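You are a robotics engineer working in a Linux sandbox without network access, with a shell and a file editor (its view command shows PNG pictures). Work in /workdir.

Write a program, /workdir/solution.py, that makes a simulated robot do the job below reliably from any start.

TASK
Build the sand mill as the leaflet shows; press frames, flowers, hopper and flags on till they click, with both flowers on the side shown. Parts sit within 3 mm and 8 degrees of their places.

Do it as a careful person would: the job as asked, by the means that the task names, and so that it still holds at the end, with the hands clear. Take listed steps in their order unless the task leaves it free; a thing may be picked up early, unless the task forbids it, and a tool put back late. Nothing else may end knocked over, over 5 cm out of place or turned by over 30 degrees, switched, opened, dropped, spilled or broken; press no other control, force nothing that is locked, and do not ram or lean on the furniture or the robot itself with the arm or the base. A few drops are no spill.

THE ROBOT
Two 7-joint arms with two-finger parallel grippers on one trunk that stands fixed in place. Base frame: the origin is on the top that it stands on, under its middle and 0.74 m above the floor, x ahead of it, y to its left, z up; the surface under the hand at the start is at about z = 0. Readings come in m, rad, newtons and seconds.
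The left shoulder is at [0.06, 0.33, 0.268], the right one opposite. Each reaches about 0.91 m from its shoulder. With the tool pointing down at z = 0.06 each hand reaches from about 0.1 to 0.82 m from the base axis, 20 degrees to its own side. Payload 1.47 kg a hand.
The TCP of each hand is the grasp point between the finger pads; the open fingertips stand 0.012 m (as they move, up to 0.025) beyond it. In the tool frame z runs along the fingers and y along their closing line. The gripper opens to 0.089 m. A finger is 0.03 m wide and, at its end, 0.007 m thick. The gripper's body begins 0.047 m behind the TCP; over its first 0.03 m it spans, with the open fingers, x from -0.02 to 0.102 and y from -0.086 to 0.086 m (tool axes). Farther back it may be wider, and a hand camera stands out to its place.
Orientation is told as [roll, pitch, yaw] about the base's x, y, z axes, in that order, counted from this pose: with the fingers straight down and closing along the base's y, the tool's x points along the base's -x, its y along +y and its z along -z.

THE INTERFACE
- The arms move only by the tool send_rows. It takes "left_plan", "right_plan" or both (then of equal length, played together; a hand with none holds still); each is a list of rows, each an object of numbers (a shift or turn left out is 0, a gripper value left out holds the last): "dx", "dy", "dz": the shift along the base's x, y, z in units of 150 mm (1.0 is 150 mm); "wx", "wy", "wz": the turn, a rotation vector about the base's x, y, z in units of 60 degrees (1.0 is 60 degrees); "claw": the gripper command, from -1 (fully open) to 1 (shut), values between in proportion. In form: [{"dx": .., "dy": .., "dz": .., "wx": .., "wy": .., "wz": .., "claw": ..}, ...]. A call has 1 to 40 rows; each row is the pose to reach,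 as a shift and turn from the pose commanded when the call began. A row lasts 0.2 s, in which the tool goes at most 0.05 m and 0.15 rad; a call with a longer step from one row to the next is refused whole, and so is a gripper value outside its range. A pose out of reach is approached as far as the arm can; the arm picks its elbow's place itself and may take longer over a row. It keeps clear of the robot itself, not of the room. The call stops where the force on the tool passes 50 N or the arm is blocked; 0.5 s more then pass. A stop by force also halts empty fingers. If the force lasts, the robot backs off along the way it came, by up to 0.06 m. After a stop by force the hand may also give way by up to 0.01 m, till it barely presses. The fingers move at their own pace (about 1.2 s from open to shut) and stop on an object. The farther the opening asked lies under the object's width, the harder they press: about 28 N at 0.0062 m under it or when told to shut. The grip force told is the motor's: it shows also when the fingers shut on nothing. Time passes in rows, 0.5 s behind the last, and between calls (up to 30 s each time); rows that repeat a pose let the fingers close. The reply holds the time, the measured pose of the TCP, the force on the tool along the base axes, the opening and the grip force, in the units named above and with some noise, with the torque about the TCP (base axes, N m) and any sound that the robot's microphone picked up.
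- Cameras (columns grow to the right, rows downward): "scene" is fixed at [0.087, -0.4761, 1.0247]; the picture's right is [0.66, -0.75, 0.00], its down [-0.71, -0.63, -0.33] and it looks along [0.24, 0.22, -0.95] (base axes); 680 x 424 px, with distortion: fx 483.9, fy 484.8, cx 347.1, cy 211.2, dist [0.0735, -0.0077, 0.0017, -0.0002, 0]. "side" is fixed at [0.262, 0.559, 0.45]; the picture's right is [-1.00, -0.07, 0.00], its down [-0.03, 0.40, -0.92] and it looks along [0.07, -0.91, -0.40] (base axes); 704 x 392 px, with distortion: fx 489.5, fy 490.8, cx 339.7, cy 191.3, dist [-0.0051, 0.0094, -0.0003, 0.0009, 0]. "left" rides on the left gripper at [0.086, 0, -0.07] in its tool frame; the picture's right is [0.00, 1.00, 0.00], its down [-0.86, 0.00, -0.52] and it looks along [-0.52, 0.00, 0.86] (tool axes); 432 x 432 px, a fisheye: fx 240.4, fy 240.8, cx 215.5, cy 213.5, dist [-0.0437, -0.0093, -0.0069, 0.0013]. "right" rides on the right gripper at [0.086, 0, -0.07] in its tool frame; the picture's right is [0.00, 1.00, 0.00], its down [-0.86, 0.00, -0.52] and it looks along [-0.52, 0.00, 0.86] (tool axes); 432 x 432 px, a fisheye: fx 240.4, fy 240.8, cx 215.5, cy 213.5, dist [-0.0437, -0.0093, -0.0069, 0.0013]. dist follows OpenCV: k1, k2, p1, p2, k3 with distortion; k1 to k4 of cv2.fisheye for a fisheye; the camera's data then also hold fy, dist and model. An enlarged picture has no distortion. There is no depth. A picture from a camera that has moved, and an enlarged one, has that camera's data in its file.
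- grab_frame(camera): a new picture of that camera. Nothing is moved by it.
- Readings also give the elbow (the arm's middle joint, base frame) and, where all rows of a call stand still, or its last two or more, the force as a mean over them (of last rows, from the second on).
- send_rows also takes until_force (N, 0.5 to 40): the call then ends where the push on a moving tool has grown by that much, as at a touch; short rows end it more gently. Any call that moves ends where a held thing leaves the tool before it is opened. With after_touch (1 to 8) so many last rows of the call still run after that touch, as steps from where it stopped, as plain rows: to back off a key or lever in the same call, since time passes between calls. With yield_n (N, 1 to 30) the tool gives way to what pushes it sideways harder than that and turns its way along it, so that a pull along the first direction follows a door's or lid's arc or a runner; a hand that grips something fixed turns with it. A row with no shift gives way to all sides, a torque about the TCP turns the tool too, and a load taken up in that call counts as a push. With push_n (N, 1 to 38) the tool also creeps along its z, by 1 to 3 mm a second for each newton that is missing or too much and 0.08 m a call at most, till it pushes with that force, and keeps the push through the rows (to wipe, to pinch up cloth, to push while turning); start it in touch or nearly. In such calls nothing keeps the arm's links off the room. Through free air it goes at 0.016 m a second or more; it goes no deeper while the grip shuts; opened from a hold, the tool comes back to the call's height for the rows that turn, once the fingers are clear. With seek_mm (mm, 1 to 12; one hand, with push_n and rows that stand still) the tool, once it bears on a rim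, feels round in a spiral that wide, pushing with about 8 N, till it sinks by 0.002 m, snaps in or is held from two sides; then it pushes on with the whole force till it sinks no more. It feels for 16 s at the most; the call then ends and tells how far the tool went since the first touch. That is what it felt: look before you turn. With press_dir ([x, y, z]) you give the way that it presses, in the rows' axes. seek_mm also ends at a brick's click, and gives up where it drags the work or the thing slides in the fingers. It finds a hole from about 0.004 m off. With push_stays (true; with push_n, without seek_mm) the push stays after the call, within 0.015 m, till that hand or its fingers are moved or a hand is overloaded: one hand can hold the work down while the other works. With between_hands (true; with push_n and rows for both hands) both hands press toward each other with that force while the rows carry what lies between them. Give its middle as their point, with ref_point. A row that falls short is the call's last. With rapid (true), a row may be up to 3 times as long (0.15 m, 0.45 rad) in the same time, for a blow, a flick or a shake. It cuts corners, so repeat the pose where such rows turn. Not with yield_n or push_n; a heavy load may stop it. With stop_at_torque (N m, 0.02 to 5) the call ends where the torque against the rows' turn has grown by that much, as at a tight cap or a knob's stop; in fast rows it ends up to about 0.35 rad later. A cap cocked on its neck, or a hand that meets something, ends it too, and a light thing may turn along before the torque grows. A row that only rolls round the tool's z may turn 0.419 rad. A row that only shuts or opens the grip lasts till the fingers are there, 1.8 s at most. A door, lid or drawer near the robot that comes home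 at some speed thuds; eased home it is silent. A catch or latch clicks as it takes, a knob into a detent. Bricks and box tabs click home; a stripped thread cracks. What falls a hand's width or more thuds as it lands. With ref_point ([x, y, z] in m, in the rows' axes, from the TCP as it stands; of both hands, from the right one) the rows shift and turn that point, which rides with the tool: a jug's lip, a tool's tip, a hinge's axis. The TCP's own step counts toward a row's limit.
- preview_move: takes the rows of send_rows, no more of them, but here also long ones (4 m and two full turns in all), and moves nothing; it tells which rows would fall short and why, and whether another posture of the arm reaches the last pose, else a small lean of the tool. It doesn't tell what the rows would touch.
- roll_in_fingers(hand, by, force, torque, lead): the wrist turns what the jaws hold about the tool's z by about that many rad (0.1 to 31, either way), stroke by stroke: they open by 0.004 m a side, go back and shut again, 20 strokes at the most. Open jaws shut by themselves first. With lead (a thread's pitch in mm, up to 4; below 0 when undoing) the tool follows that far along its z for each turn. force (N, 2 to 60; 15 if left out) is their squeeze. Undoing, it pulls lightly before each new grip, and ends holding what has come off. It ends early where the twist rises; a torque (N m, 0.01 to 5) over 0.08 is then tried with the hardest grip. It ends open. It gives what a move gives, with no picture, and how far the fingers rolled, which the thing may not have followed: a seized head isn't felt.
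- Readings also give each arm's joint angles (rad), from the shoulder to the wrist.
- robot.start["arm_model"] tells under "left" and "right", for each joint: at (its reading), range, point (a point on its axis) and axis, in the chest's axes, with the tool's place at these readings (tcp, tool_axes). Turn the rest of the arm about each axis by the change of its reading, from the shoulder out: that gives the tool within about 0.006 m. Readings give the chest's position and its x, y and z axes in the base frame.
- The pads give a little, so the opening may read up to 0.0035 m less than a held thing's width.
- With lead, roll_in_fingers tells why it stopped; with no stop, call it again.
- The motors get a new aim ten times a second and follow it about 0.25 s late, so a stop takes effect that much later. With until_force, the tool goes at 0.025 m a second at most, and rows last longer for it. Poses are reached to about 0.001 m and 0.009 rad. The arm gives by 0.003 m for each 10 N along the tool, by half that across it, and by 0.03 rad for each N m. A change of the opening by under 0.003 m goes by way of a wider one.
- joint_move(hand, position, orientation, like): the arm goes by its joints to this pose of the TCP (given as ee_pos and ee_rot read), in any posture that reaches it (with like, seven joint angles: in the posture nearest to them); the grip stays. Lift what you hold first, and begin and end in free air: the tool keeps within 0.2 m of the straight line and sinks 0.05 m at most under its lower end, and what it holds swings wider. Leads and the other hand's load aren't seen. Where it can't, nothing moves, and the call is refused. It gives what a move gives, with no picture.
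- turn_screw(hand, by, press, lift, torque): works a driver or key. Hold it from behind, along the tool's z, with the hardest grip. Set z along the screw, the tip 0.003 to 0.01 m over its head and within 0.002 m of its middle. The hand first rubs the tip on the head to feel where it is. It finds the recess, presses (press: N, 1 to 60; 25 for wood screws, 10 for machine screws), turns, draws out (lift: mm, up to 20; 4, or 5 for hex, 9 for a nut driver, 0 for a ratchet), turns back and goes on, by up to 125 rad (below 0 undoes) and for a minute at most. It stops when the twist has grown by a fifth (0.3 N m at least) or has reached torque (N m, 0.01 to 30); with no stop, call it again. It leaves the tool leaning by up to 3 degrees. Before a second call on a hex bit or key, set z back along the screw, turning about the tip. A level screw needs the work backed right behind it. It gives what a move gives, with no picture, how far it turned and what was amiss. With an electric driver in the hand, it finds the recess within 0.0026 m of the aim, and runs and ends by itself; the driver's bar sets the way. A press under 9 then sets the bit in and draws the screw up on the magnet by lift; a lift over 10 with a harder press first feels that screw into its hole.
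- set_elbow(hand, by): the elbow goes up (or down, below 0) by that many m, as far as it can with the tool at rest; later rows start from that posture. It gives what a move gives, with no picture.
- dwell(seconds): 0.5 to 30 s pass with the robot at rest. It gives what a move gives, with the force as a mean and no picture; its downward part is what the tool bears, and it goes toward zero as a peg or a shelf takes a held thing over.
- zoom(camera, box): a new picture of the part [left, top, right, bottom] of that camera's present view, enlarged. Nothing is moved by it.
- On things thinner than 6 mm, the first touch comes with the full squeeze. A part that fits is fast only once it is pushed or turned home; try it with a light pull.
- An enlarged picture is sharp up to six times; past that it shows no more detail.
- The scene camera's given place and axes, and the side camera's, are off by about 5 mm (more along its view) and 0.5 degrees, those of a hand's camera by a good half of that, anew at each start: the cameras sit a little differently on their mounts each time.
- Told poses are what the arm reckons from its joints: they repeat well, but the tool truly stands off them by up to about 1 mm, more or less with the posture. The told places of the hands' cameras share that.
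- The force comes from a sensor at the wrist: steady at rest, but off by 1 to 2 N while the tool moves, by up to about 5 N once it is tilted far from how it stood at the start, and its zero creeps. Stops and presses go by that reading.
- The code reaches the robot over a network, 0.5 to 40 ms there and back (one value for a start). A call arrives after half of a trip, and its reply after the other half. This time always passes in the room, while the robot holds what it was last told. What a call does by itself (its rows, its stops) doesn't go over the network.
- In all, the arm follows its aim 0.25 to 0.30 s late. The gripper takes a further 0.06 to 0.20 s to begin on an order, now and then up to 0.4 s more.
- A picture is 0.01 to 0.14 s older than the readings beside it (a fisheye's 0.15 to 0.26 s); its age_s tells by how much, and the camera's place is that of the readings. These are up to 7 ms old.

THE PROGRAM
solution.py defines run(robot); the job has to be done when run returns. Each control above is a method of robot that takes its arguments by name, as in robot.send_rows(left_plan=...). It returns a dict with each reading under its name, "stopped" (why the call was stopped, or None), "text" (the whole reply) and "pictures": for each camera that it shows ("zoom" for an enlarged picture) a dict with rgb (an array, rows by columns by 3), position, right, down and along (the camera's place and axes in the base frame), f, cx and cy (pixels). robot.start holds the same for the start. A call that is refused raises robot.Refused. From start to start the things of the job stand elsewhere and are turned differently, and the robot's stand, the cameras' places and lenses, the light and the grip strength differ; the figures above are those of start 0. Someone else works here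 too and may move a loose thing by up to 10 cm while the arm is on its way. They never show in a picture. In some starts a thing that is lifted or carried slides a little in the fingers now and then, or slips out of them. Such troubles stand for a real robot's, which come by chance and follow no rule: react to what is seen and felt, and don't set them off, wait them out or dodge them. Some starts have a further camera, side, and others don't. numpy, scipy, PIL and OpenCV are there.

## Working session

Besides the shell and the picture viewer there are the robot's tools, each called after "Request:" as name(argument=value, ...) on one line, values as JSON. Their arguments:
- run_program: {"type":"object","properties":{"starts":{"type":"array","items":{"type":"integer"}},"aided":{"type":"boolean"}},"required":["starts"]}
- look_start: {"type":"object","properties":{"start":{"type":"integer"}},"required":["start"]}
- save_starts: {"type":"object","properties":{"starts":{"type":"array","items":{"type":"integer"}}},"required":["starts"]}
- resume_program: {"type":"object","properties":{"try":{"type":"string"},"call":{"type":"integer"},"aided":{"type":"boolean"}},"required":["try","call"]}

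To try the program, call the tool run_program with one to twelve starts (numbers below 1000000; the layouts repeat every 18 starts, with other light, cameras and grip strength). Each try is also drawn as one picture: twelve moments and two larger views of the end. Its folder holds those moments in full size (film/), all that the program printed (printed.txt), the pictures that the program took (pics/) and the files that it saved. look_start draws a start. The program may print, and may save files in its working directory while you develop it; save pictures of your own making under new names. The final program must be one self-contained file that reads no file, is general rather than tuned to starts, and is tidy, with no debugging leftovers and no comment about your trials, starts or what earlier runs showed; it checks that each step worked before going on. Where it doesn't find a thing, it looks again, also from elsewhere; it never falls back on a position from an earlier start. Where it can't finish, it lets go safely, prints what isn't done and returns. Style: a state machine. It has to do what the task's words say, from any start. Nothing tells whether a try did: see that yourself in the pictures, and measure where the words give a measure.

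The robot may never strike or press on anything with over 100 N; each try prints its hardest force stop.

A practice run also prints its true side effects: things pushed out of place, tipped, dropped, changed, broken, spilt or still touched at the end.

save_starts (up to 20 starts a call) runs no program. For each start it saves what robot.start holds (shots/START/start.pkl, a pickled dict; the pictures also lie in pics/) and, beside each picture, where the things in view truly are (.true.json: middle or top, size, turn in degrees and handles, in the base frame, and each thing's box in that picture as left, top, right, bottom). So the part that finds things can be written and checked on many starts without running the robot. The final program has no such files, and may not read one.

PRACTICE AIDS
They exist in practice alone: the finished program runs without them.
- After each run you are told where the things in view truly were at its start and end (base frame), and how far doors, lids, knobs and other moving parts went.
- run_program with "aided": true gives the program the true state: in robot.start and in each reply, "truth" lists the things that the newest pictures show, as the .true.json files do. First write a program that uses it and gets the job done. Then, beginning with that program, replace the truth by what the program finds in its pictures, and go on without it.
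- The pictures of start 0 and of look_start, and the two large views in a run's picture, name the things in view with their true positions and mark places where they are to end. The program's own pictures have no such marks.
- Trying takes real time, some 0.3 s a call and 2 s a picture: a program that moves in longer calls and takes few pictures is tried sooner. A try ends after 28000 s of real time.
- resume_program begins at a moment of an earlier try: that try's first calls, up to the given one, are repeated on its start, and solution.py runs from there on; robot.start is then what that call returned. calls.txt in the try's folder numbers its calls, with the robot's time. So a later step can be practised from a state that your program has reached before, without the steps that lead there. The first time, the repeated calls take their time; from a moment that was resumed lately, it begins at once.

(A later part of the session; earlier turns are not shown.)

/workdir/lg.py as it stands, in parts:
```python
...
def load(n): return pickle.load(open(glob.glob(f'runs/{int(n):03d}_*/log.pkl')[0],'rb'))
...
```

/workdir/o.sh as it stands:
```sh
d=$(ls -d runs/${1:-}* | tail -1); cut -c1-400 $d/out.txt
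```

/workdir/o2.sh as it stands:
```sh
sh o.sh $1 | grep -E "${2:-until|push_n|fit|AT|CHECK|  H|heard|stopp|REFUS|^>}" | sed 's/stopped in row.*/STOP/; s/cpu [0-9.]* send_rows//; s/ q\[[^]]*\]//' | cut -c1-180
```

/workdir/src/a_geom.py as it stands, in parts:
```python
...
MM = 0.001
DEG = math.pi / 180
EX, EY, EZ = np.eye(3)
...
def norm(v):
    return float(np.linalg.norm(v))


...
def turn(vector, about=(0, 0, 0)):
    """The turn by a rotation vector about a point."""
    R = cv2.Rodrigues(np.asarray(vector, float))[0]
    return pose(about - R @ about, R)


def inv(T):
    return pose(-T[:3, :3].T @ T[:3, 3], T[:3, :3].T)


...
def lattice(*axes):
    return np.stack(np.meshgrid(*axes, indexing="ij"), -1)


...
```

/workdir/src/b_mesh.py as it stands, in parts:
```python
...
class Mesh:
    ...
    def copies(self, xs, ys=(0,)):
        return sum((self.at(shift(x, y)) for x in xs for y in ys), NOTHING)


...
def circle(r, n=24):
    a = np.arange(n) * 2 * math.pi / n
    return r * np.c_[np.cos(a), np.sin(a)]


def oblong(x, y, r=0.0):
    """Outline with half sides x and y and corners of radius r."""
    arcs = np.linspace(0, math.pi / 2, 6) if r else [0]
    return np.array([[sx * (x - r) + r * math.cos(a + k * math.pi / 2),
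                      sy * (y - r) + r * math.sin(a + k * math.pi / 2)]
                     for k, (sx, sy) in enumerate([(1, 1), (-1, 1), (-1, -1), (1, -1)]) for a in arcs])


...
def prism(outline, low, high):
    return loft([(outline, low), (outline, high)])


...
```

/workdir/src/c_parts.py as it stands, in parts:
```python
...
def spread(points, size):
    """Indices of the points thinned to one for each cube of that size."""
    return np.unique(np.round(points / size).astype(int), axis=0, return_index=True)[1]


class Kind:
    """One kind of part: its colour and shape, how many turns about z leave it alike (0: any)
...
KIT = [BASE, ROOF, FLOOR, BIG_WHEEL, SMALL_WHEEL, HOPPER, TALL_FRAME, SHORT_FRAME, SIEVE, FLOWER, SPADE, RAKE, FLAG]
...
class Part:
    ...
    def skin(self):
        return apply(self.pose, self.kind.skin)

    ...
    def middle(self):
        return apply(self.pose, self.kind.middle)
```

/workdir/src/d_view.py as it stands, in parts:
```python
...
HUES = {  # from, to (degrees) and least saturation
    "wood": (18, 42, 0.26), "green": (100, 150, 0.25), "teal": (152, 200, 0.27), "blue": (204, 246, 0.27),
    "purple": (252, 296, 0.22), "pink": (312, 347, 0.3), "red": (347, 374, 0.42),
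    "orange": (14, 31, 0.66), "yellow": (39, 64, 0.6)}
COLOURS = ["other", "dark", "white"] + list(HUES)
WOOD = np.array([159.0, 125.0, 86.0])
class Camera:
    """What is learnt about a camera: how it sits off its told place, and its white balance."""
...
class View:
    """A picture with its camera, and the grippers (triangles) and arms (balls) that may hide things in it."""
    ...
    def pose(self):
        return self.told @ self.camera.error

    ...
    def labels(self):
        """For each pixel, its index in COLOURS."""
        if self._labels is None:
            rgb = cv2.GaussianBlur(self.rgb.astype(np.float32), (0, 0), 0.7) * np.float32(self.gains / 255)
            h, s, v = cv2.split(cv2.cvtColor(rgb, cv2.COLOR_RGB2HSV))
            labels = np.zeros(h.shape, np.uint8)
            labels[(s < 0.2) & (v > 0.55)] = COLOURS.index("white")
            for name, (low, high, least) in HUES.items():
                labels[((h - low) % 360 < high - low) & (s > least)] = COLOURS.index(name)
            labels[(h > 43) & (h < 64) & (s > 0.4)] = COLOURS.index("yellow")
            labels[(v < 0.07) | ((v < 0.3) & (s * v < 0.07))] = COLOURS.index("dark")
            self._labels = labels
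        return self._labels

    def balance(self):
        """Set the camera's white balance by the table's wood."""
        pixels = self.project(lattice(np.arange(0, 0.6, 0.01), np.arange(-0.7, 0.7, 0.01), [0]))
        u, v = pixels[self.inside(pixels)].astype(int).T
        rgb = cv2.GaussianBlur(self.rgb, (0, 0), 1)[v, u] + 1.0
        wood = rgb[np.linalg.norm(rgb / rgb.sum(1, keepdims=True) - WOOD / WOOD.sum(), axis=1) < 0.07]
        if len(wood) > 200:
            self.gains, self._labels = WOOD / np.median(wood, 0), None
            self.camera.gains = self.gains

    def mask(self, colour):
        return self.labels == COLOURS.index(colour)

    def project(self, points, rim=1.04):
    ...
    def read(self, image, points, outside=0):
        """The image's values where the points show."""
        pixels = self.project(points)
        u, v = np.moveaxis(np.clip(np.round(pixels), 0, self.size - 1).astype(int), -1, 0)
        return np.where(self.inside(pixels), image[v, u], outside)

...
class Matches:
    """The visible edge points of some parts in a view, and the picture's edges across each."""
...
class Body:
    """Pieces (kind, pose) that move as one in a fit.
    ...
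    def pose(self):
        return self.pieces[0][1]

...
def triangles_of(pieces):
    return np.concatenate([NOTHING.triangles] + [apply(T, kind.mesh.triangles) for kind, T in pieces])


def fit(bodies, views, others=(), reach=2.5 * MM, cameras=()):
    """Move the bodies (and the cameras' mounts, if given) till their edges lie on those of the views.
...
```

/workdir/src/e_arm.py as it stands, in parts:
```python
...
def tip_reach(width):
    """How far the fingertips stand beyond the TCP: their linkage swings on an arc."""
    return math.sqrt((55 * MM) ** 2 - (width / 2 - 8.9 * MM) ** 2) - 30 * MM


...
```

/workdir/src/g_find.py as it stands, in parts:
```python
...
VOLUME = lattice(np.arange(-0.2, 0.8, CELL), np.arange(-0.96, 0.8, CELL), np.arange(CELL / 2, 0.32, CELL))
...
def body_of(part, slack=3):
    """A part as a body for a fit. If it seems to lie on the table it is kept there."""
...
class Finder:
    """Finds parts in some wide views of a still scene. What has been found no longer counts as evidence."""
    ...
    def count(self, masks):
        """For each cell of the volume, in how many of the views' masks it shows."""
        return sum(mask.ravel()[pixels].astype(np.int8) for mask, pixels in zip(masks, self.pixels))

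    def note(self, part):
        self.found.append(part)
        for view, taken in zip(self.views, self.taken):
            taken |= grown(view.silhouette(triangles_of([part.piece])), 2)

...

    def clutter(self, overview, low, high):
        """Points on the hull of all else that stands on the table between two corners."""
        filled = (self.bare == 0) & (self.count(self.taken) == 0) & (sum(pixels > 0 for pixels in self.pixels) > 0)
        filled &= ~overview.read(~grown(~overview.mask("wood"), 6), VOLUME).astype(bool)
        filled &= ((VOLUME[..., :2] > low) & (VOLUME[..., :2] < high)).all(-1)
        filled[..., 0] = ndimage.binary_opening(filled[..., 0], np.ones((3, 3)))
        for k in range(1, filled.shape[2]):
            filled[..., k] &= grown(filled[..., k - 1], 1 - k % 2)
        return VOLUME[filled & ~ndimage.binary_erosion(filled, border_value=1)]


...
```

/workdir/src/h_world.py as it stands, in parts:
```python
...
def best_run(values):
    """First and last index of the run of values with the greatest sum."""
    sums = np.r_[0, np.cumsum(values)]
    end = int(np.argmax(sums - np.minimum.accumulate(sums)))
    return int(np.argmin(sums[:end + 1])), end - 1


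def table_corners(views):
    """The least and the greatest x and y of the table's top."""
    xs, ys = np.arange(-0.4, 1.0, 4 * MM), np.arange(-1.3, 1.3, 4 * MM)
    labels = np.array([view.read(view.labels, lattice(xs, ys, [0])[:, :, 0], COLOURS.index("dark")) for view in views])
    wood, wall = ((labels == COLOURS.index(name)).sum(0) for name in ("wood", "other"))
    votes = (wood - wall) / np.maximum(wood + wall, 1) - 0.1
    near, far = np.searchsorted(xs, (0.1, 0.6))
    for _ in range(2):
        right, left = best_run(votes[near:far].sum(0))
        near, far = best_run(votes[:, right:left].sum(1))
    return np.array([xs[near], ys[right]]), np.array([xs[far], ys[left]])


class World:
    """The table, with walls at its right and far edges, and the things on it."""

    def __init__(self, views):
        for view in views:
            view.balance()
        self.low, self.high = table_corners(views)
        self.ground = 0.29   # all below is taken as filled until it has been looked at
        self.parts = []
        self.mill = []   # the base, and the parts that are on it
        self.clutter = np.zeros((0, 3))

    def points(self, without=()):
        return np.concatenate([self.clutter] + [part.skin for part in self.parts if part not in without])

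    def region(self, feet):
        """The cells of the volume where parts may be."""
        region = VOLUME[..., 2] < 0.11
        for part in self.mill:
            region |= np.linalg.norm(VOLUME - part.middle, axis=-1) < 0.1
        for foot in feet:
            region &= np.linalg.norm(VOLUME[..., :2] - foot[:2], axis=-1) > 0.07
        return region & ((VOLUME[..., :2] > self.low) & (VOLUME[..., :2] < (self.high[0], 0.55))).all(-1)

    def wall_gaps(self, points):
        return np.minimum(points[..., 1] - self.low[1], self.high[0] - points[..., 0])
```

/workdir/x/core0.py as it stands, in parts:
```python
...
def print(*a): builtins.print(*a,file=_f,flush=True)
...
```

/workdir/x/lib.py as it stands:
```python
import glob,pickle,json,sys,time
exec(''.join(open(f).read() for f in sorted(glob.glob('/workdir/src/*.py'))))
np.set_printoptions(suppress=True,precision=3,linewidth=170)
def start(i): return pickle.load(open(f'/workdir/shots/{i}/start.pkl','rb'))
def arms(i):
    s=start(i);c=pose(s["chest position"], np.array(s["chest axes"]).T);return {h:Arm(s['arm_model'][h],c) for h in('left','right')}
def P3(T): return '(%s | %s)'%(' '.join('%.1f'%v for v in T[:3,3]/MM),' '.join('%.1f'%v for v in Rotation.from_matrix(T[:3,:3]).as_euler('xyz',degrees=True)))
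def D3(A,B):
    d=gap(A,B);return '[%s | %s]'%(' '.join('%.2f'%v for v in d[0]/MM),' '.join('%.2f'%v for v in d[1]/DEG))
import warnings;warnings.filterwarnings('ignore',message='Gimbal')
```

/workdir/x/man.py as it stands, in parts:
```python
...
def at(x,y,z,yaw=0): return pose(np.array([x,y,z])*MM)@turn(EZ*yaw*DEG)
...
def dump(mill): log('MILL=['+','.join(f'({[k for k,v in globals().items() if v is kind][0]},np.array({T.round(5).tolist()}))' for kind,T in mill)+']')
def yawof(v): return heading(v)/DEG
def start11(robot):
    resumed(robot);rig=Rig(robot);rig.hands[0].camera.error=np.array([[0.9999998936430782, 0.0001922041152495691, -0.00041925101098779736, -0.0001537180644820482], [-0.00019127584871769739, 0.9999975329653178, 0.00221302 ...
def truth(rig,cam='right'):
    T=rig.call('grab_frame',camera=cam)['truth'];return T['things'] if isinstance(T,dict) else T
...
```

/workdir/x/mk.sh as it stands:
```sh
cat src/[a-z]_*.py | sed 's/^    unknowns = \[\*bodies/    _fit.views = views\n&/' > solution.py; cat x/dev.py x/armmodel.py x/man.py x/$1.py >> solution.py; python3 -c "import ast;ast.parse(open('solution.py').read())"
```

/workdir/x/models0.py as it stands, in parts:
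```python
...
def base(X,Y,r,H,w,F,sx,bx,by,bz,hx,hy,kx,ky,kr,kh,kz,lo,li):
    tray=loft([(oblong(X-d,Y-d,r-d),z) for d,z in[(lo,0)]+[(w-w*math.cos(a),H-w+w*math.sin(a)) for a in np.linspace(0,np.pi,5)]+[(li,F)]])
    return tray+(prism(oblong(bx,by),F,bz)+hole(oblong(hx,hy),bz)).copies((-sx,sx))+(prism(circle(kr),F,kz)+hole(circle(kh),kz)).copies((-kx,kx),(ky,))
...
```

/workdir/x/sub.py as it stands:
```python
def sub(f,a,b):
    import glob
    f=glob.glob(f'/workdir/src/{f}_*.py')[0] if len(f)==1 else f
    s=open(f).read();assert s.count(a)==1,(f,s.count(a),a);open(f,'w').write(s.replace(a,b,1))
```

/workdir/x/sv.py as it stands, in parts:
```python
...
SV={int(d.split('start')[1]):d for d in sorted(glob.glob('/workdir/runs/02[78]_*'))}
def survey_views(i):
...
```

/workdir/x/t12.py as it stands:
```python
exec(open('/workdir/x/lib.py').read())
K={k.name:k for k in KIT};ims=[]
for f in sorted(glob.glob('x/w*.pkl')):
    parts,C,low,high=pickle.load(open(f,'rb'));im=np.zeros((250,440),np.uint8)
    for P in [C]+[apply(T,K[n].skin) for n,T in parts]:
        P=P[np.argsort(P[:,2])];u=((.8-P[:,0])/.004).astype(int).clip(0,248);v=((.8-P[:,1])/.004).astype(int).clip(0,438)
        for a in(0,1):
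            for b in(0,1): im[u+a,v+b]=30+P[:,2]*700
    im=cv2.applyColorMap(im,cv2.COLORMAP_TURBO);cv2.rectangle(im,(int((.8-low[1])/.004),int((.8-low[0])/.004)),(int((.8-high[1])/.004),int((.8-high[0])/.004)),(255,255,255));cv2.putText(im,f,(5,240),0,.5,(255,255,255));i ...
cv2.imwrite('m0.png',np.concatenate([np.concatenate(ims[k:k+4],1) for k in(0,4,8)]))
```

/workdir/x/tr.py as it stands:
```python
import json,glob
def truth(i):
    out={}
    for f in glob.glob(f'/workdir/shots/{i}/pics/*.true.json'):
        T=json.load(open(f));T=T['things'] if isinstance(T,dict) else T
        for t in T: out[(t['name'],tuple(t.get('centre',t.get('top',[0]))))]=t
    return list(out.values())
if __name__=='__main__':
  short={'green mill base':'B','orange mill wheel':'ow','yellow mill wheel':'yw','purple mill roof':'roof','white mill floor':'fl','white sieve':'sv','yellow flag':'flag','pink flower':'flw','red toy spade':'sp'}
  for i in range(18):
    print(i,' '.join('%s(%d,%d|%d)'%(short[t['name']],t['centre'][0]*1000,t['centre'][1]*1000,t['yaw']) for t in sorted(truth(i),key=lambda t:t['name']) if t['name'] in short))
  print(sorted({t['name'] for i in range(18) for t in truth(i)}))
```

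View /workdir/m0.png

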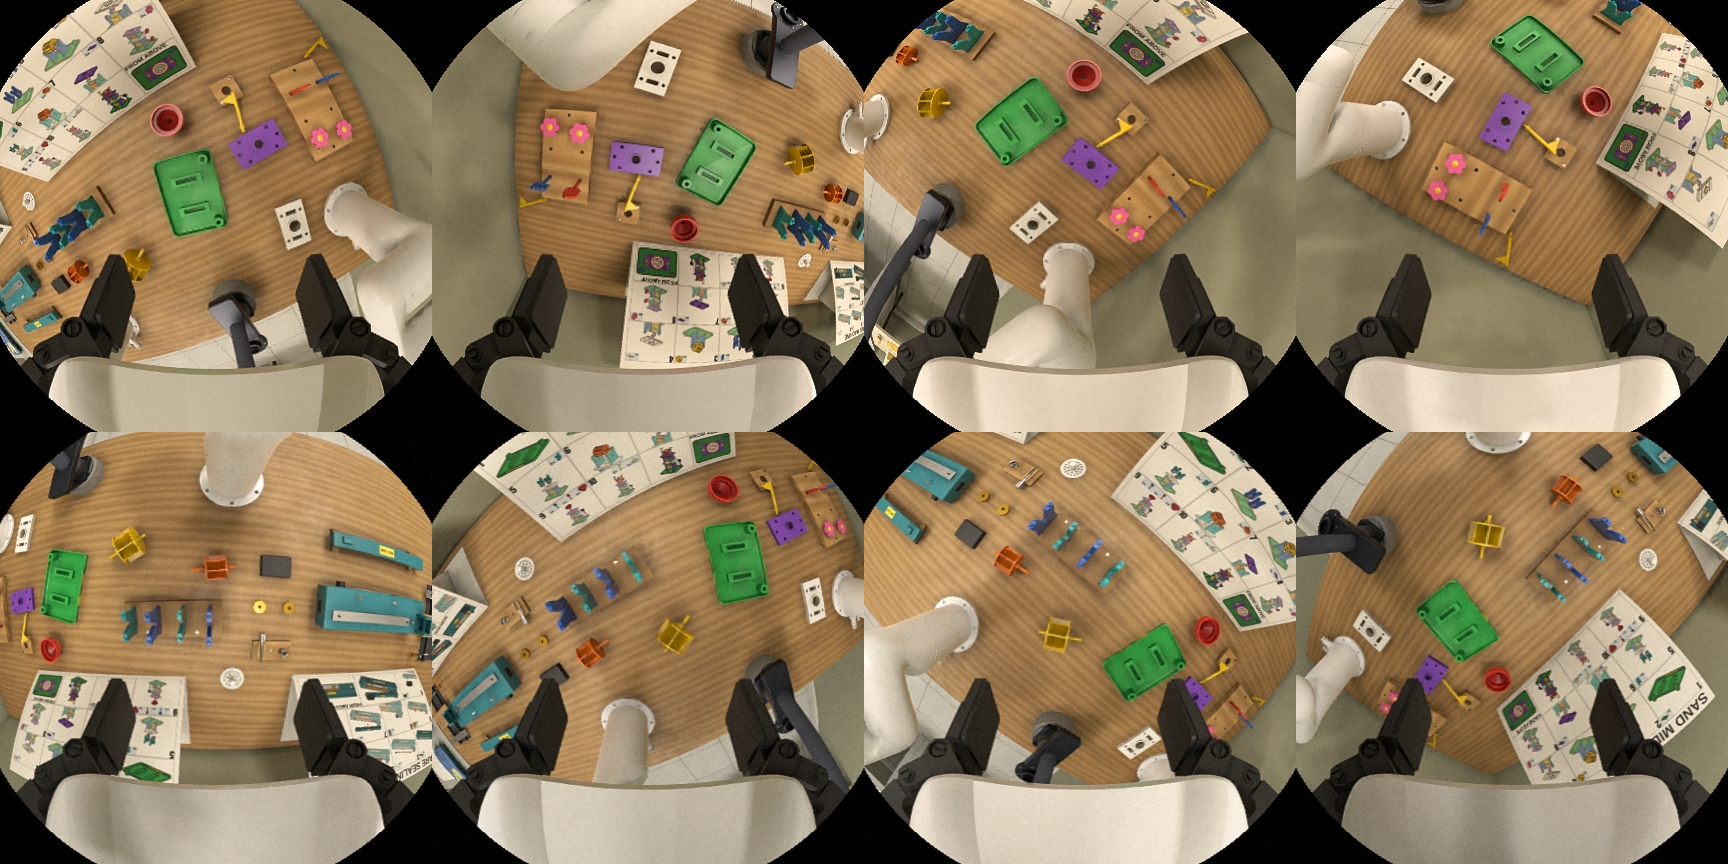

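```bash
cd /workdir && cat x/sub.py && python3 - <<'E'
exec(open('x/sub.py').read())
sub('c','KIT = [','LEAFLET = Kind("leaflet", "white", prism(oblong(1, 210), 0, 298).at(turn(EY * 30 * DEG)), 1, [-EZ])\nKIT = [')
s=open('src/g_find.py').read()
i=s.index('    def clutter(');
s=s[:i]+'''    def leaflet(self, base):
        """The leaflet, which leans somewhere behind the base."""
        places = lattice(np.arange(0.3, 0.7, 0.01), base.middle[1] + np.arange(-0.3, 0.3, 0.015), [0]).reshape(-1, 1, 3)
        points = places + LEAFLET.skin[spread(LEAFLET.skin, 30 * MM)]
        votes = sum(view.read(view.mask("white") - 2.0 * view.mask("wood") - 0.5 * view.mask("other"), points)
                    for view in self.views)
        body = Body([(LEAFLET, pose(places[votes.sum(1).argmax(), 0]))], (15, 15, 0.1, 0.1, 0.1, 6))
        fit([body], self.views, reach=15 * MM)
        return Part(LEAFLET, body.pose)

    def clutter(self, low, high):
        """Points on the hull of all else that stands on the table between two corners."""
        filled = (self.bare == 0) & (self.count(self.taken) == 0) & (sum(pixels > 0 for pixels in self.pixels) > 0)
        filled &= ((VOLUME[..., :2] > low) & (VOLUME[..., :2] < high)).all(-1)
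        filled[..., 0] = ndimage.binary_opening(filled[..., 0], np.ones((3, 3)))
        filled = np.logical_and.accumulate(filled, 2)
        return VOLUME[filled & ~ndimage.binary_erosion(filled, border_value=1)]


DEBUG = []
'''
open('src/g_find.py','w').write(s)
E
cat > x/t15.py <<'E'
exec(open('/workdir/x/sv.py').read())
K={k.name:k for k in KIT}
for i in map(int,sys.argv[1:]):
    rig,V=survey_views(i);s=rig.robot.start
    W=World([h.lens for h in rig.hands]+[View(s['pictures']['scene'],Camera())]);
    parts=[Part(K[n],T) for n,T in pickle.load(open(f'x/w{i%18}.pkl','rb'))[0] if n in K]
    bb=body_of(parts[0]);fit([bb],V,reach=8*MM,cameras=[h.camera for h in rig.hands])
    F=Finder(V,W.region([]));t=time.time()
    for p in parts: F.note(p)
    l=F.leaflet(parts[0]);F.note(l);b=Body([l.piece],(3,3,3,.1,3,2));fit([b],V,reach=4*MM);print(i%18,P3(l.pose),P3(b.pose),round(b.score,2),W.low,W.high,table_corners(V+[h.lens for h in rig.hands]+[rig.ov]),round(time.time()-t,1),flush=True)
    C=F.clutter((.16,W.low[1]+.03),W.high-.03)
    pickle.dump(([(p.kind.name,p.pose) for p in F.found],C,W.low,W.high),open(f'x/w{i%18}.pkl','wb'))
E
export OMP_NUM_THREADS=1; (python3 x/t15.py 0 5 10 19 20 21 > a.txt 2>&1 & python3 x/t15.py 25 26 30 31 32 33 > b.txt 2>&1; wait); cat a.txt b.txt; sed -i 's/for k in KIT}/for k in KIT+[LEAFLET,RACK,STAND]}/' x/t12.py; python3 x/t12.py
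```

```text
def sub(f,a,b):
    import glob
    f=glob.glob(f'/workdir/src/{f}_*.py')[0] if len(f)==1 else f
    s=open(f).read();assert s.count(a)==1,(f,s.count(a),a);open(f,'w').write(s.replace(a,b,1))
0 (493.2 -278.7 0.1 | -0.4 0.0 2.2) (485.6 -281.3 7.2 | -0.3 0.2 4.6) 0.88 [-0.06  -0.732] [0.732 0.732] (array([-0.06 , -0.732]), array([0.736, 0.852])) 1.7
5 (524.6 25.2 0.0 | -0.3 -0.1 0.1) (521.3 25.1 8.0 | -0.1 0.0 0.4) 0.88 [-0.056 -0.48 ] [0.736 0.624] (array([-0.06, -0.48]), array([0.548, 1.108])) 2.3
10 (417.5 -20.5 -0.0 | -0.1 -0.2 -0.1) (416.2 -20.2 9.0 | -0.0 0.5 -0.0) 0.89 [-0.168 -0.484] [0.624 0.7  ] (array([-0.16, -0.48]), array([0.428, 1.108])) 2.3
1 (519.9 -21.3 0.0 | -0.2 -0.1 -0.3) (517.0 -20.9 7.7 | -0.1 -0.0 0.0) 0.85 [-0.06 -0.48] [0.736 0.572] (array([-0.06, -0.48]), array([0.736, 1.1  ])) 2.3
2 (465.0 -12.0 0.0 | -0.3 -0.1 0.5) (462.9 -11.8 7.8 | -0.2 0.1 0.7) 0.88 [-0.12 -0.48] [0.68  0.752] (array([-0.116, -0.48 ]), array([0.476, 1.1  ])) 2.0
3 (469.5 -20.2 0.0 | -0.2 -0.1 -0.2) (467.6 -20.0 7.8 | -0.2 -0.1 -0.1) 0.88 [-0.112 -0.48 ] [0.68  0.972] (array([-0.112, -0.48 ]), array([0.488, 1.1  ])) 2.6
7 (562.0 37.4 0.0 | -0.0 -0.0 0.4) (560.3 36.4 8.1 | -0.0 -0.9 0.8) 0.48 [-0.108 -0.984] [0.696 0.512] (array([-0.116, -0.484]), array([0.484, 1.104])) 2.0
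8 (521.0 -71.4 0.0 | -0.1 -0.0 -0.1) (517.5 -71.2 8.6 | -0.2 0.0 -0.2) 0.86 [-0.06  -0.532] [0.736 1.056] (array([-0.06 , -0.532]), array([0.74 , 1.056])) 2.0
12 (502.7 -75.5 0.0 | -0.1 -0.1 -0.6) (499.9 -75.3 8.1 | -0.1 -0.1 -0.5) 0.86 [-0.064 -0.528] [0.732 0.46 ] (array([-0.06 , -0.528]), array([0.736, 1.056])) 2.3
13 (511.6 -363.7 0.1 | 0.0 -0.0 0.9) (508.8 -362.6 7.4 | -0.0 0.4 0.8) 0.88 [-0.056 -0.836] [0.736 0.384] (array([-0.06 , -0.832]), array([0.536, 0.752])) 2.3
14 (470.5 -21.6 0.0 | -0.1 -0.1 0.0) (468.2 -21.3 8.4 | -0.0 0.4 0.2) 0.89 [-0.108 -0.484] [0.68  0.848] (array([-0.112, -0.48 ]), array([0.48 , 1.096])) 2.8
15 (519.5 -35.7 0.0 | -0.3 -0.1 0.5) (516.4 -35.4 7.8 | -0.2 -0.1 0.7) 0.88 [-0.06  -0.532] [0.736 0.708] (array([-0.06 , -0.532]), array([0.532, 1.052])) 1.9
```

View /workdir/m0.png

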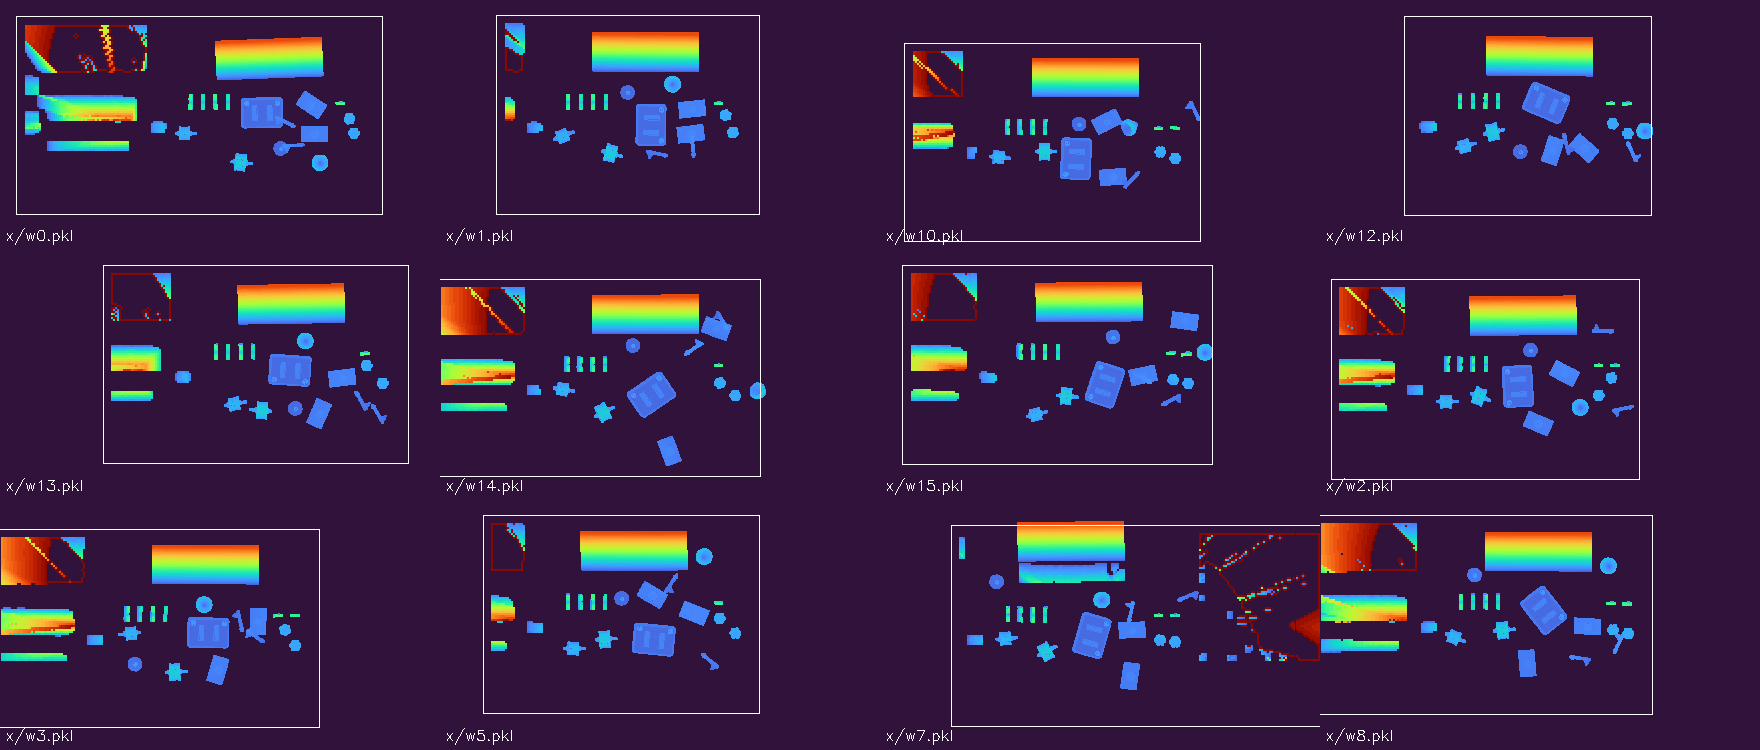

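```bash
cd /workdir && cat >> x/lib.py <<'E'
PAL=np.array([(128,128,128),(0,0,0),(255,255,255),(160,120,80),(0,200,0),(0,180,180),(0,0,255),(150,0,200),(255,120,200),(255,0,0),(255,128,0),(255,255,0)],np.uint8)
def show(ims,cols,name='m0.png',size=(300,300)):
    ims=[cv2.resize(np.ascontiguousarray(i),size,interpolation=cv2.INTER_AREA) for i in ims];ims+=[0*ims[0]]*(-len(ims)%cols)
    cv2.imwrite(name,np.concatenate([np.concatenate(ims[k:k+cols],1) for k in range(0,len(ims),cols)])[...,::-1])
E
cat > x/t14.py <<'E'
exec(open('/workdir/x/sv.py').read())
rig,V=survey_views(25);s=rig.robot.start
V0=[h.lens for h in rig.hands]+[View(s['pictures']['scene'],Camera())]
W=World(V0)
for v in V0+V: print(v.gains)
V=V0+V[:3]
show([v.rgb for v in V]+[PAL[v.labels] for v in V],6)
E
python3 x/t14.py
```

```text
[0.888 0.912 0.977]
[0.941 0.887 0.915]
[1.293 1.276 1.387]
[1.046 1.025 1.075]
[1.032 1.042 1.075]
[1.082 1.078 1.103]
[1.082 1.068 1.103]
[0.946 0.977 1.075]
[1.053 1.087 1.178]
[1.032 1.042 1.089]
[1.169 1.19  1.229]
```

View /workdir/m0.png

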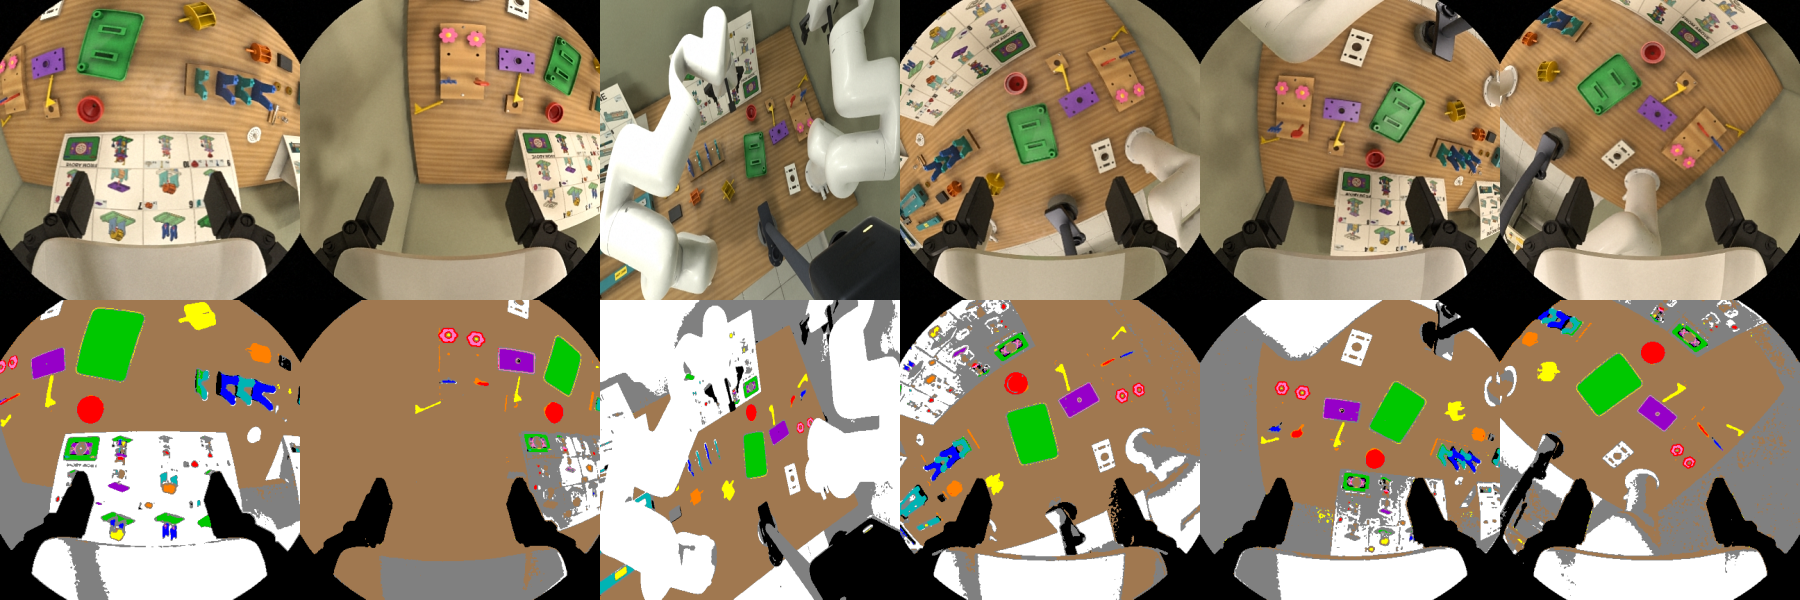

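Request:
save_starts(starts=[36,37,38,39,40,41,42,43,44,45,46,47,48,49,50,51,52,53,54,55])

```text
shots/36: start.pkl, pics/000_scene.true.json, pics/000_right.true.json, pics/000_left.true.json, pics/000_side.true.json
shots/37: start.pkl, pics/000_scene.true.json, pics/000_right.true.json, pics/000_left.true.json, pics/000_side.true.json
shots/38: start.pkl, pics/000_scene.true.json, pics/000_right.true.json, pics/000_left.true.json, pics/000_side.true.json
shots/39: start.pkl, pics/000_scene.true.json, pics/000_right.true.json, pics/000_left.true.json, pics/000_side.true.json
shots/40: start.pkl, pics/000_scene.true.json, pics/000_right.true.json, pics/000_left.true.json, pics/000_side.true.json
shots/41: start.pkl, pics/000_scene.true.json, pics/000_right.true.json, pics/000_left.true.json, pics/000_side.true.json
shots/42: start.pkl, pics/000_scene.true.json, pics/000_right.true.json, pics/000_left.true.json, pics/000_side.true.json
shots/43: start.pkl, pics/000_scene.true.json, pics/000_right.true.json, pics/000_left.true.json, pics/000_side.true.json
shots/44: start.pkl, pics/000_scene.true.json, pics/000_right.true.json, pics/000_left.true.json, pics/000_side.true.json
shots/45: start.pkl, pics/000_scene.true.json, pics/000_right.true.json, pics/000_left.true.json, pics/000_side.true.json
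shots/46: start.pkl, pics/000_scene.true.json, pics/000_right.true.json, pics/000_left.true.json, pics/000_side.true.json
shots/47: start.pkl, pics/000_scene.true.json, pics/000_right.true.json, pics/000_left.true.json, pics/000_side.true.json
shots/48: start.pkl, pics/000_scene.true.json, pics/000_right.true.json, pics/000_left.true.json, pics/000_side.true.json
shots/49: start.pkl, pics/000_scene.true.json, pics/000_right.true.json, pics/000_left.true.json, pics/000_side.true.json
shots/50: start.pkl, pics/000_scene.true.json, pics/000_right.true.json, pics/000_left.true.json, pics/000_side.true.json
shots/51: start.pkl, pics/000_scene.true.json, pics/000_right.true.json, pics/000_left.true.json, pics/000_side.true.json
shots/52: start.pkl, pics/000_scene.true.json, pics/000_right.true.json, pics/000_left.true.json, pics/000_side.true.json
shots/53: start.pkl, pics/000_scene.true.json, pics/000_right.true.json, pics/000_left.true.json, pics/000_side.true.json
shots/54: start.pkl, pics/000_scene.true.json, pics/000_right.true.json, pics/000_left.true.json, pics/000_side.true.json
shots/55: start.pkl, pics/000_scene.true.json, pics/000_right.true.json, pics/000_left.true.json, pics/000_side.true.json
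```

Request:
save_starts(starts=[56,57,58,59,60,61,62,63,64,65,66,67,68,69,70,71,25,19,20,21])

```text
shots/56: start.pkl, pics/000_scene.true.json, pics/000_right.true.json, pics/000_left.true.json, pics/000_side.true.json
shots/57: start.pkl, pics/000_scene.true.json, pics/000_right.true.json, pics/000_left.true.json, pics/000_side.true.json
shots/58: start.pkl, pics/000_scene.true.json, pics/000_right.true.json, pics/000_left.true.json, pics/000_side.true.json
shots/59: start.pkl, pics/000_scene.true.json, pics/000_right.true.json, pics/000_left.true.json, pics/000_side.true.json
shots/60: start.pkl, pics/000_scene.true.json, pics/000_right.true.json, pics/000_left.true.json, pics/000_side.true.json
shots/61: start.pkl, pics/000_scene.true.json, pics/000_right.true.json, pics/000_left.true.json, pics/000_side.true.json
shots/62: start.pkl, pics/000_scene.true.json, pics/000_right.true.json, pics/000_left.true.json, pics/000_side.true.json
shots/63: start.pkl, pics/000_scene.true.json, pics/000_right.true.json, pics/000_left.true.json, pics/000_side.true.json
shots/64: start.pkl, pics/000_scene.true.json, pics/000_right.true.json, pics/000_left.true.json, pics/000_side.true.json
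shots/65: start.pkl, pics/000_scene.true.json, pics/000_right.true.json, pics/000_left.true.json, pics/000_side.true.json
shots/66: start.pkl, pics/000_scene.true.json, pics/000_right.true.json, pics/000_left.true.json, pics/000_side.true.json
shots/67: start.pkl, pics/000_scene.true.json, pics/000_right.true.json, pics/000_left.true.json, pics/000_side.true.json
shots/68: start.pkl, pics/000_scene.true.json, pics/000_right.true.json, pics/000_left.true.json, pics/000_side.true.json
shots/69: start.pkl, pics/000_scene.true.json, pics/000_right.true.json, pics/000_left.true.json, pics/000_side.true.json
shots/70: start.pkl, pics/000_scene.true.json, pics/000_right.true.json, pics/000_left.true.json, pics/000_side.true.json
shots/71: start.pkl, pics/000_scene.true.json, pics/000_right.true.json, pics/000_left.true.json, pics/000_side.true.json
shots/25: start.pkl, pics/000_scene.true.json, pics/000_right.true.json, pics/000_left.true.json, pics/000_side.true.json
shots/19: start.pkl, pics/000_scene.true.json, pics/000_right.true.json, pics/000_left.true.json, pics/000_side.true.json
shots/20: start.pkl, pics/000_scene.true.json, pics/000_right.true.json, pics/000_left.true.json, pics/000_side.true.json
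shots/21: start.pkl, pics/000_scene.true.json, pics/000_right.true.json, pics/000_left.true.json, pics/000_side.true.json
```

```bash
cd /workdir && python3 - <<'E'
exec(open('x/sub.py').read())
sub('d','''            labels[(s < 0.2) & (v > 0.55)] = COLOURS.index("white")
            for name, (low, high, least) in HUES.items():
                labels[((h - low) % 360 < high - low) & (s > least)] = COLOURS.index(name)
''','''            for name, (low, high, least) in HUES.items():
                labels[((h - low) % 360 < high - low) & (s > least)] = COLOURS.index(name)
            beige = (h > 15) & (h < 60) & (s * (1 - h / 60) < 0.13) & (s < 0.4)
            labels[beige] = COLOURS.index("other")
            labels[(s < 0.2 + 0.06 * beige) & (v > 0.55)] = COLOURS.index("white")
''')
sub('d','np.arange(0, 0.6, 0.01), np.arange(-0.7, 0.7, 0.01)','np.arange(0, 0.42, 0.008), np.arange(-0.46, 0.7, 0.008)')
sub('d','''        wood = rgb[np.linalg.norm(rgb / rgb.sum(1, keepdims=True) - WOOD / WOOD.sum(), axis=1) < 0.07]
''','''        tints = rgb / rgb.sum(1, keepdims=True)
        wood = rgb[np.linalg.norm(tints - (0.445, 0.335, 0.22), axis=1) < 0.085]
''')
s=open('src/h_world.py').read()
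i=s.index('def table_corners');j=s.index('class World')
s=s[:i]+'''def table_corners(views):
    """The least and the greatest x and y of the table's top."""
    xs, ys = np.arange(-0.4, 1.0, 4 * MM), np.arange(-1.3, 1.3, 2 * MM)
    labels = np.array([view.read(view.labels, lattice(xs, ys, [0])[:, :, 0], COLOURS.index("dark")) for view in views])
    wood, wall = ((labels == COLOURS.index(name)).sum(0) for name in ("wood", "other"))
    table = 2 * wood > wall
    right, left = best_run(table[(xs > 0.1) & (xs < 0.6)].mean(0) - 0.2)
    near, far = best_run(table[:, right:left].mean(1) - 0.1)
    return np.array([xs[near], ys[right]]), np.array([xs[far], ys[left]])


'''+s[j:]
open('src/h_world.py','w').write(s)
sub('c','prism(oblong(1, 210), 0, 298).at(turn(EY * 30 * DEG))','prism(oblong(1, 210), 9, 307).at(turn(EY * 30 * DEG))')
E
cat > x/t14.py <<'E'
exec(open('/workdir/x/sv.py').read())
import os
S=sorted(int(d) for d in os.listdir('shots'))
for l in range(18):
    out=[]
    for i in S:
        if i%18==l:
            s=start(i);W=World([View(s['pictures'][c],Camera()) for c in('left','right','scene')]);out.append('%d/%d'%(W.low[1]*1000,W.high[0]*1000))
    for i in SV:
        if i%18==l:
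            rig,V=survey_views(i);lo,hi=table_corners(V);out.append(' sv %d/%d %d'%(lo[1]*1000,hi[0]*1000,hi[1]*1000))
    print(l,*out)
E
python3 x/t14.py
```

```text
0 -735/736 -735/768 -733/736  sv -727/736 852
1 -477/736 -481/740 -479/736 -485/740  sv -479/740 1096
2 -477/680 -477/680 -483/680 -481/688  sv -477/684 1094
3 -479/688 -483/688 -473/684 -479/688  sv -477/688 1096
4 -733/736 -735/760 -731/744
5 -485/748 -479/744 -481/744  sv -481/736 1098
6 -583/732 -587/748 -579/744
7 -485/692 -481/696 -479/688 -477/684  sv -477/688 1090
8 -529/732 -551/748 -527/744  sv -531/744 1050
9 -533/748 -531/748 -539/740
10 -483/628 -481/636 -481/636  sv -477/640 1110
11 -533/748 -531/736 -533/736
12 -533/740 -529/740 -529/756  sv -527/748 1072
13 -841/752 -827/744 -833/752  sv -829/740 762
14 -483/692 -479/704 -487/700  sv -475/680 1088
15 -537/752 -531/736 -533/736  sv -529/736 1058
16 -529/740 -539/744 -535/744
17 -529/688 -533/684 -529/684
```

```bash
cd /workdir && cat runs/0*/out.txt | grep -o -E "(stopped|REFUSED|row [0-9]+).*" | sed -E 's/[0-9]+\.?[0-9]*/N/g' | sort | uniq -c | sort -rn | cut -c1-330 | head -20; cat runs/0*/out.txt | grep -o -E "heard.*" | sort | uniq -c; sh o2.sh 011 | grep -v fit | head -70
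```

```text
    218 stopped None
      9 stopped in row N (left hand): the force on the tool changed by as much as was asked; the commanded pose now lies on the row's line, as far along as the tool got
      5 stopped in row N (right hand): the force on the tool changed by as much as was asked; the commanded pose now lies on the row's line, as far along as the tool got
      3 stopped in row N (right hand): the held thing left the tool; the commanded pose is now the measured one
      2 stopped in row N (right hand): the arm was blocked (forearm on something outside); the commanded pose is now the measured one
      1 stopped stopped in row N (right hand): the force on the tool changed by as much as was asked; the commanded pose now lies on the row's line, as far along as the tool got
      1 stopped (right hand): the arm was blocked (forearm on something outside); the commanded pose is now the measured one
      1 REFUSED send_rows send_rows was refused: row N steps farther than a row can; nothing moved
      1 REFUSED joint_move joint_move was refused: it found no way there; nothing moved
     16 heard: pop
      1 heard: pop stopped in row 11 (right hand): the force on the tool changed by as much as was asked; the commanded pose now lies on the row's line, as far along as the tool got
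     11 heard: pop']
      3 heard: pop'] 
      1 heard: pop, pop stopped in row 15 (left hand): the force on the tool changed by as much as was asked; the commanded pose now lies on the row's line, as far along as the tool got
      2 heard: pop, snap
      2 heard: pop, snap']
     21 heard: snap
      2 heard: snap stopped in row 17 (left hand): the force on the tool changed by as much as was asked; the commanded pose now lies on the row's line, as far along as the tool got
     10 heard: snap']
      3 heard: snap'] 
  H (-0.1 -0.6 24.8 | 180.0 -0.0 -0.1)
  H (-0.4 -0.0 23.3 | -179.9 -0.0 -0.1)
  H (0.4 -0.3 27.9 | -179.8 0.1 -0.2) other view [-0.16 0.30 -1.73 | -0.10 0.03 0.11]
   #26 t=184.6  left until_force=3 (315.3 -54.7 123.8 | 0.0 0.0 93.1) F[-0.1, -0.4, 0.9] M[0.04, -0.05, 0.0] w58.0/27 heard: pop, pop STOP
  AT (0.1 0.3 -0.2 | 0.2 -0.1 0.2)
   #27 t=186.8  left until_force=10 (315.4 -54.9 123.9 | 0.0 0.0 93.1) F[0.2, -0.3, 0.8] M[0.03, -0.02, 0.0] w58.0/27 STOP
  AT (0.3 0.3 -0.1 | 0.2 -0.1 0.2)
  CHECK floor (-0.1 -0.2 -0.9 | 0.2 0.0 0.3)
  H (-0.0 0.1 55.1 | -179.8 -0.4 -0.3)
  H (0.2 -0.2 56.2 | -179.8 -0.0 -0.1) other view [-0.22 -0.39 -2.45 | -0.01 0.08 0.02]
   #50 t=217.4  left until_force=3 (313.9 -25.0 163.6 | 0.1 0.3 -177.3) F[-0.2, 0.0, 0.8] M[0.05, 0.04, 0.0] w8.0/28 heard: snap STOP
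  AT (0.5 -0.4 -0.7 | 0.1 -0.3 -0.2)
   #51 t=220.2  left until_force=20 (315.4 -27.0 163.4 | 0.6 0.1 -177.4) F[-1.6, 1.6, 13.9] M[0.15, 0.0, 0.0] w8.0/28
  AT (1.7 -2.9 -0.9 | -0.4 -0.1 -0.2)
  CHECK teal frame (-0.3 0.2 -0.9 | 0.1 -0.2 0.2)
  H (-0.2 -0.0 55.5 | -180.0 -0.4 0.2)
  H (-0.1 -0.3 56.3 | -179.9 -0.0 0.2) other view [0.93 -0.10 -2.56 | -0.04 0.29 0.09]
   #73 t=248.3  left until_force=3 (317.4 -87.5 164.1 | 0.1 0.3 -177.4) F[-0.2, -0.4, 0.6] M[0.13, 0.05, 0.03] w8.0/28 heard: snap STOP
  AT (0.4 -0.2 -0.2 | -0.0 -0.3 -0.1)
   #74 t=251.1  left until_force=20 (318.4 -89.8 163.5 | 0.3 0.1 -177.4) F[-2.0, 0.2, 14.2] M[0.26, 0.17, 0.05] w8.0/28
  AT (1.1 -2.8 -0.8 | -0.2 -0.1 -0.1)
  CHECK teal frame (-0.2 0.3 -0.9 | 0.1 0.1 -0.1)
  H (0.4 -0.2 8.8 | 89.9 -0.2 90.1)
  H (0.7 0.3 8.6 | 90.1 -0.2 89.7) other view [0.56 0.42 -2.79 | -0.07 0.21 0.05]
   #96 t=281.4  left until_force=2 (316.6 -57.9 147.1 | -0.2 0.0 92.3) F[-0.3, 0.0, 0.4] M[0.03, -0.03, 0.02] w44.9/28 STOP
  AT (-0.2 0.2 0.3 | 0.0 0.1 0.2)
  CHECK orange wheel (0.0 0.5 -0.2 | -0.3 -0.1 0.1)
  H (-0.0 -0.2 23.0 | -179.9 0.1 -0.2)
  H (0.2 0.8 26.9 | -180.0 0.3 -0.1) other view [-0.40 -0.35 1.50 | 0.02 -0.04 -0.13]
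   #118 t=310.2  right until_force=3 (316.6 -57.2 199.6 | 0.1 0.0 92.3) F[-0.4, 0.3, 0.7] M[-0.06, -0.03, 0.0] w58.0/28 STOP
  AT (-0.3 0.2 2.5 | -0.1 -0.2 -0.3)
   #119 t=312.5  right until_force=10 (316.6 -57.2 199.6 | 0.0 0.0 92.3) F[0.2, 0.0, 0.7] M[0.0, -0.03, -0.01] w58.0/27 STOP
  AT (-0.3 0.2 2.5 | -0.0 -0.2 -0.3)
  CHECK roof (-0.8 0.1 -0.2 | 0.1 -0.0 -0.0)
```

```bash
cd /workdir && cat > x/t14.py <<'E'
exec(open('/workdir/x/sv.py').read())
src=open('x/man.py').read();exec(src[src.index('def start11'):src.index('def truth(rig')])
def resumed(r): pass
class Rb: start=start(11)
rig=start11(Rb);ims=[]
for h in rig.hands:
    v=h.lens;v.balance()
    w=h.width/MM;t=tip_reach(h.width)/MM
    K=Kind('pads','dark',prism(oblong(15,3.5),t-36,t).copies((0,),(-w/2-3.5,w/2+3.5)),2,[])
    im=cv2.resize((255*(v.rgb/255)**.6).astype(np.uint8),None,fx=5,fy=5,interpolation=cv2.INTER_CUBIC)
    b=Body([(K,h.pose)],(3,3,3,.01,.01,.01),frame=h.pose)
    for u in v.project(Matches(v,b,triangles_of(b.pieces),.001).points): cv2.circle(im,tuple(np.round((u*5+2)*16).astype(int).tolist()),16,(255,0,255),-1,cv2.LINE_AA,4)
    fit([b],[v]);print(P3(inv(h.pose)@b.pose),b.score)
    ims.append(im[1200:1700,300:1900])
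cv2.imwrite('m0.png',np.concatenate(ims)[...,::-1])
E
python3 x/t14.py
```

```text
(1.8 -0.5 -1.3 | 0.0 -0.0 -0.0) 0.6124249374596774
(2.8 1.2 -3.8 | 0.0 -0.0 -0.0) 0.6141064993525222
```

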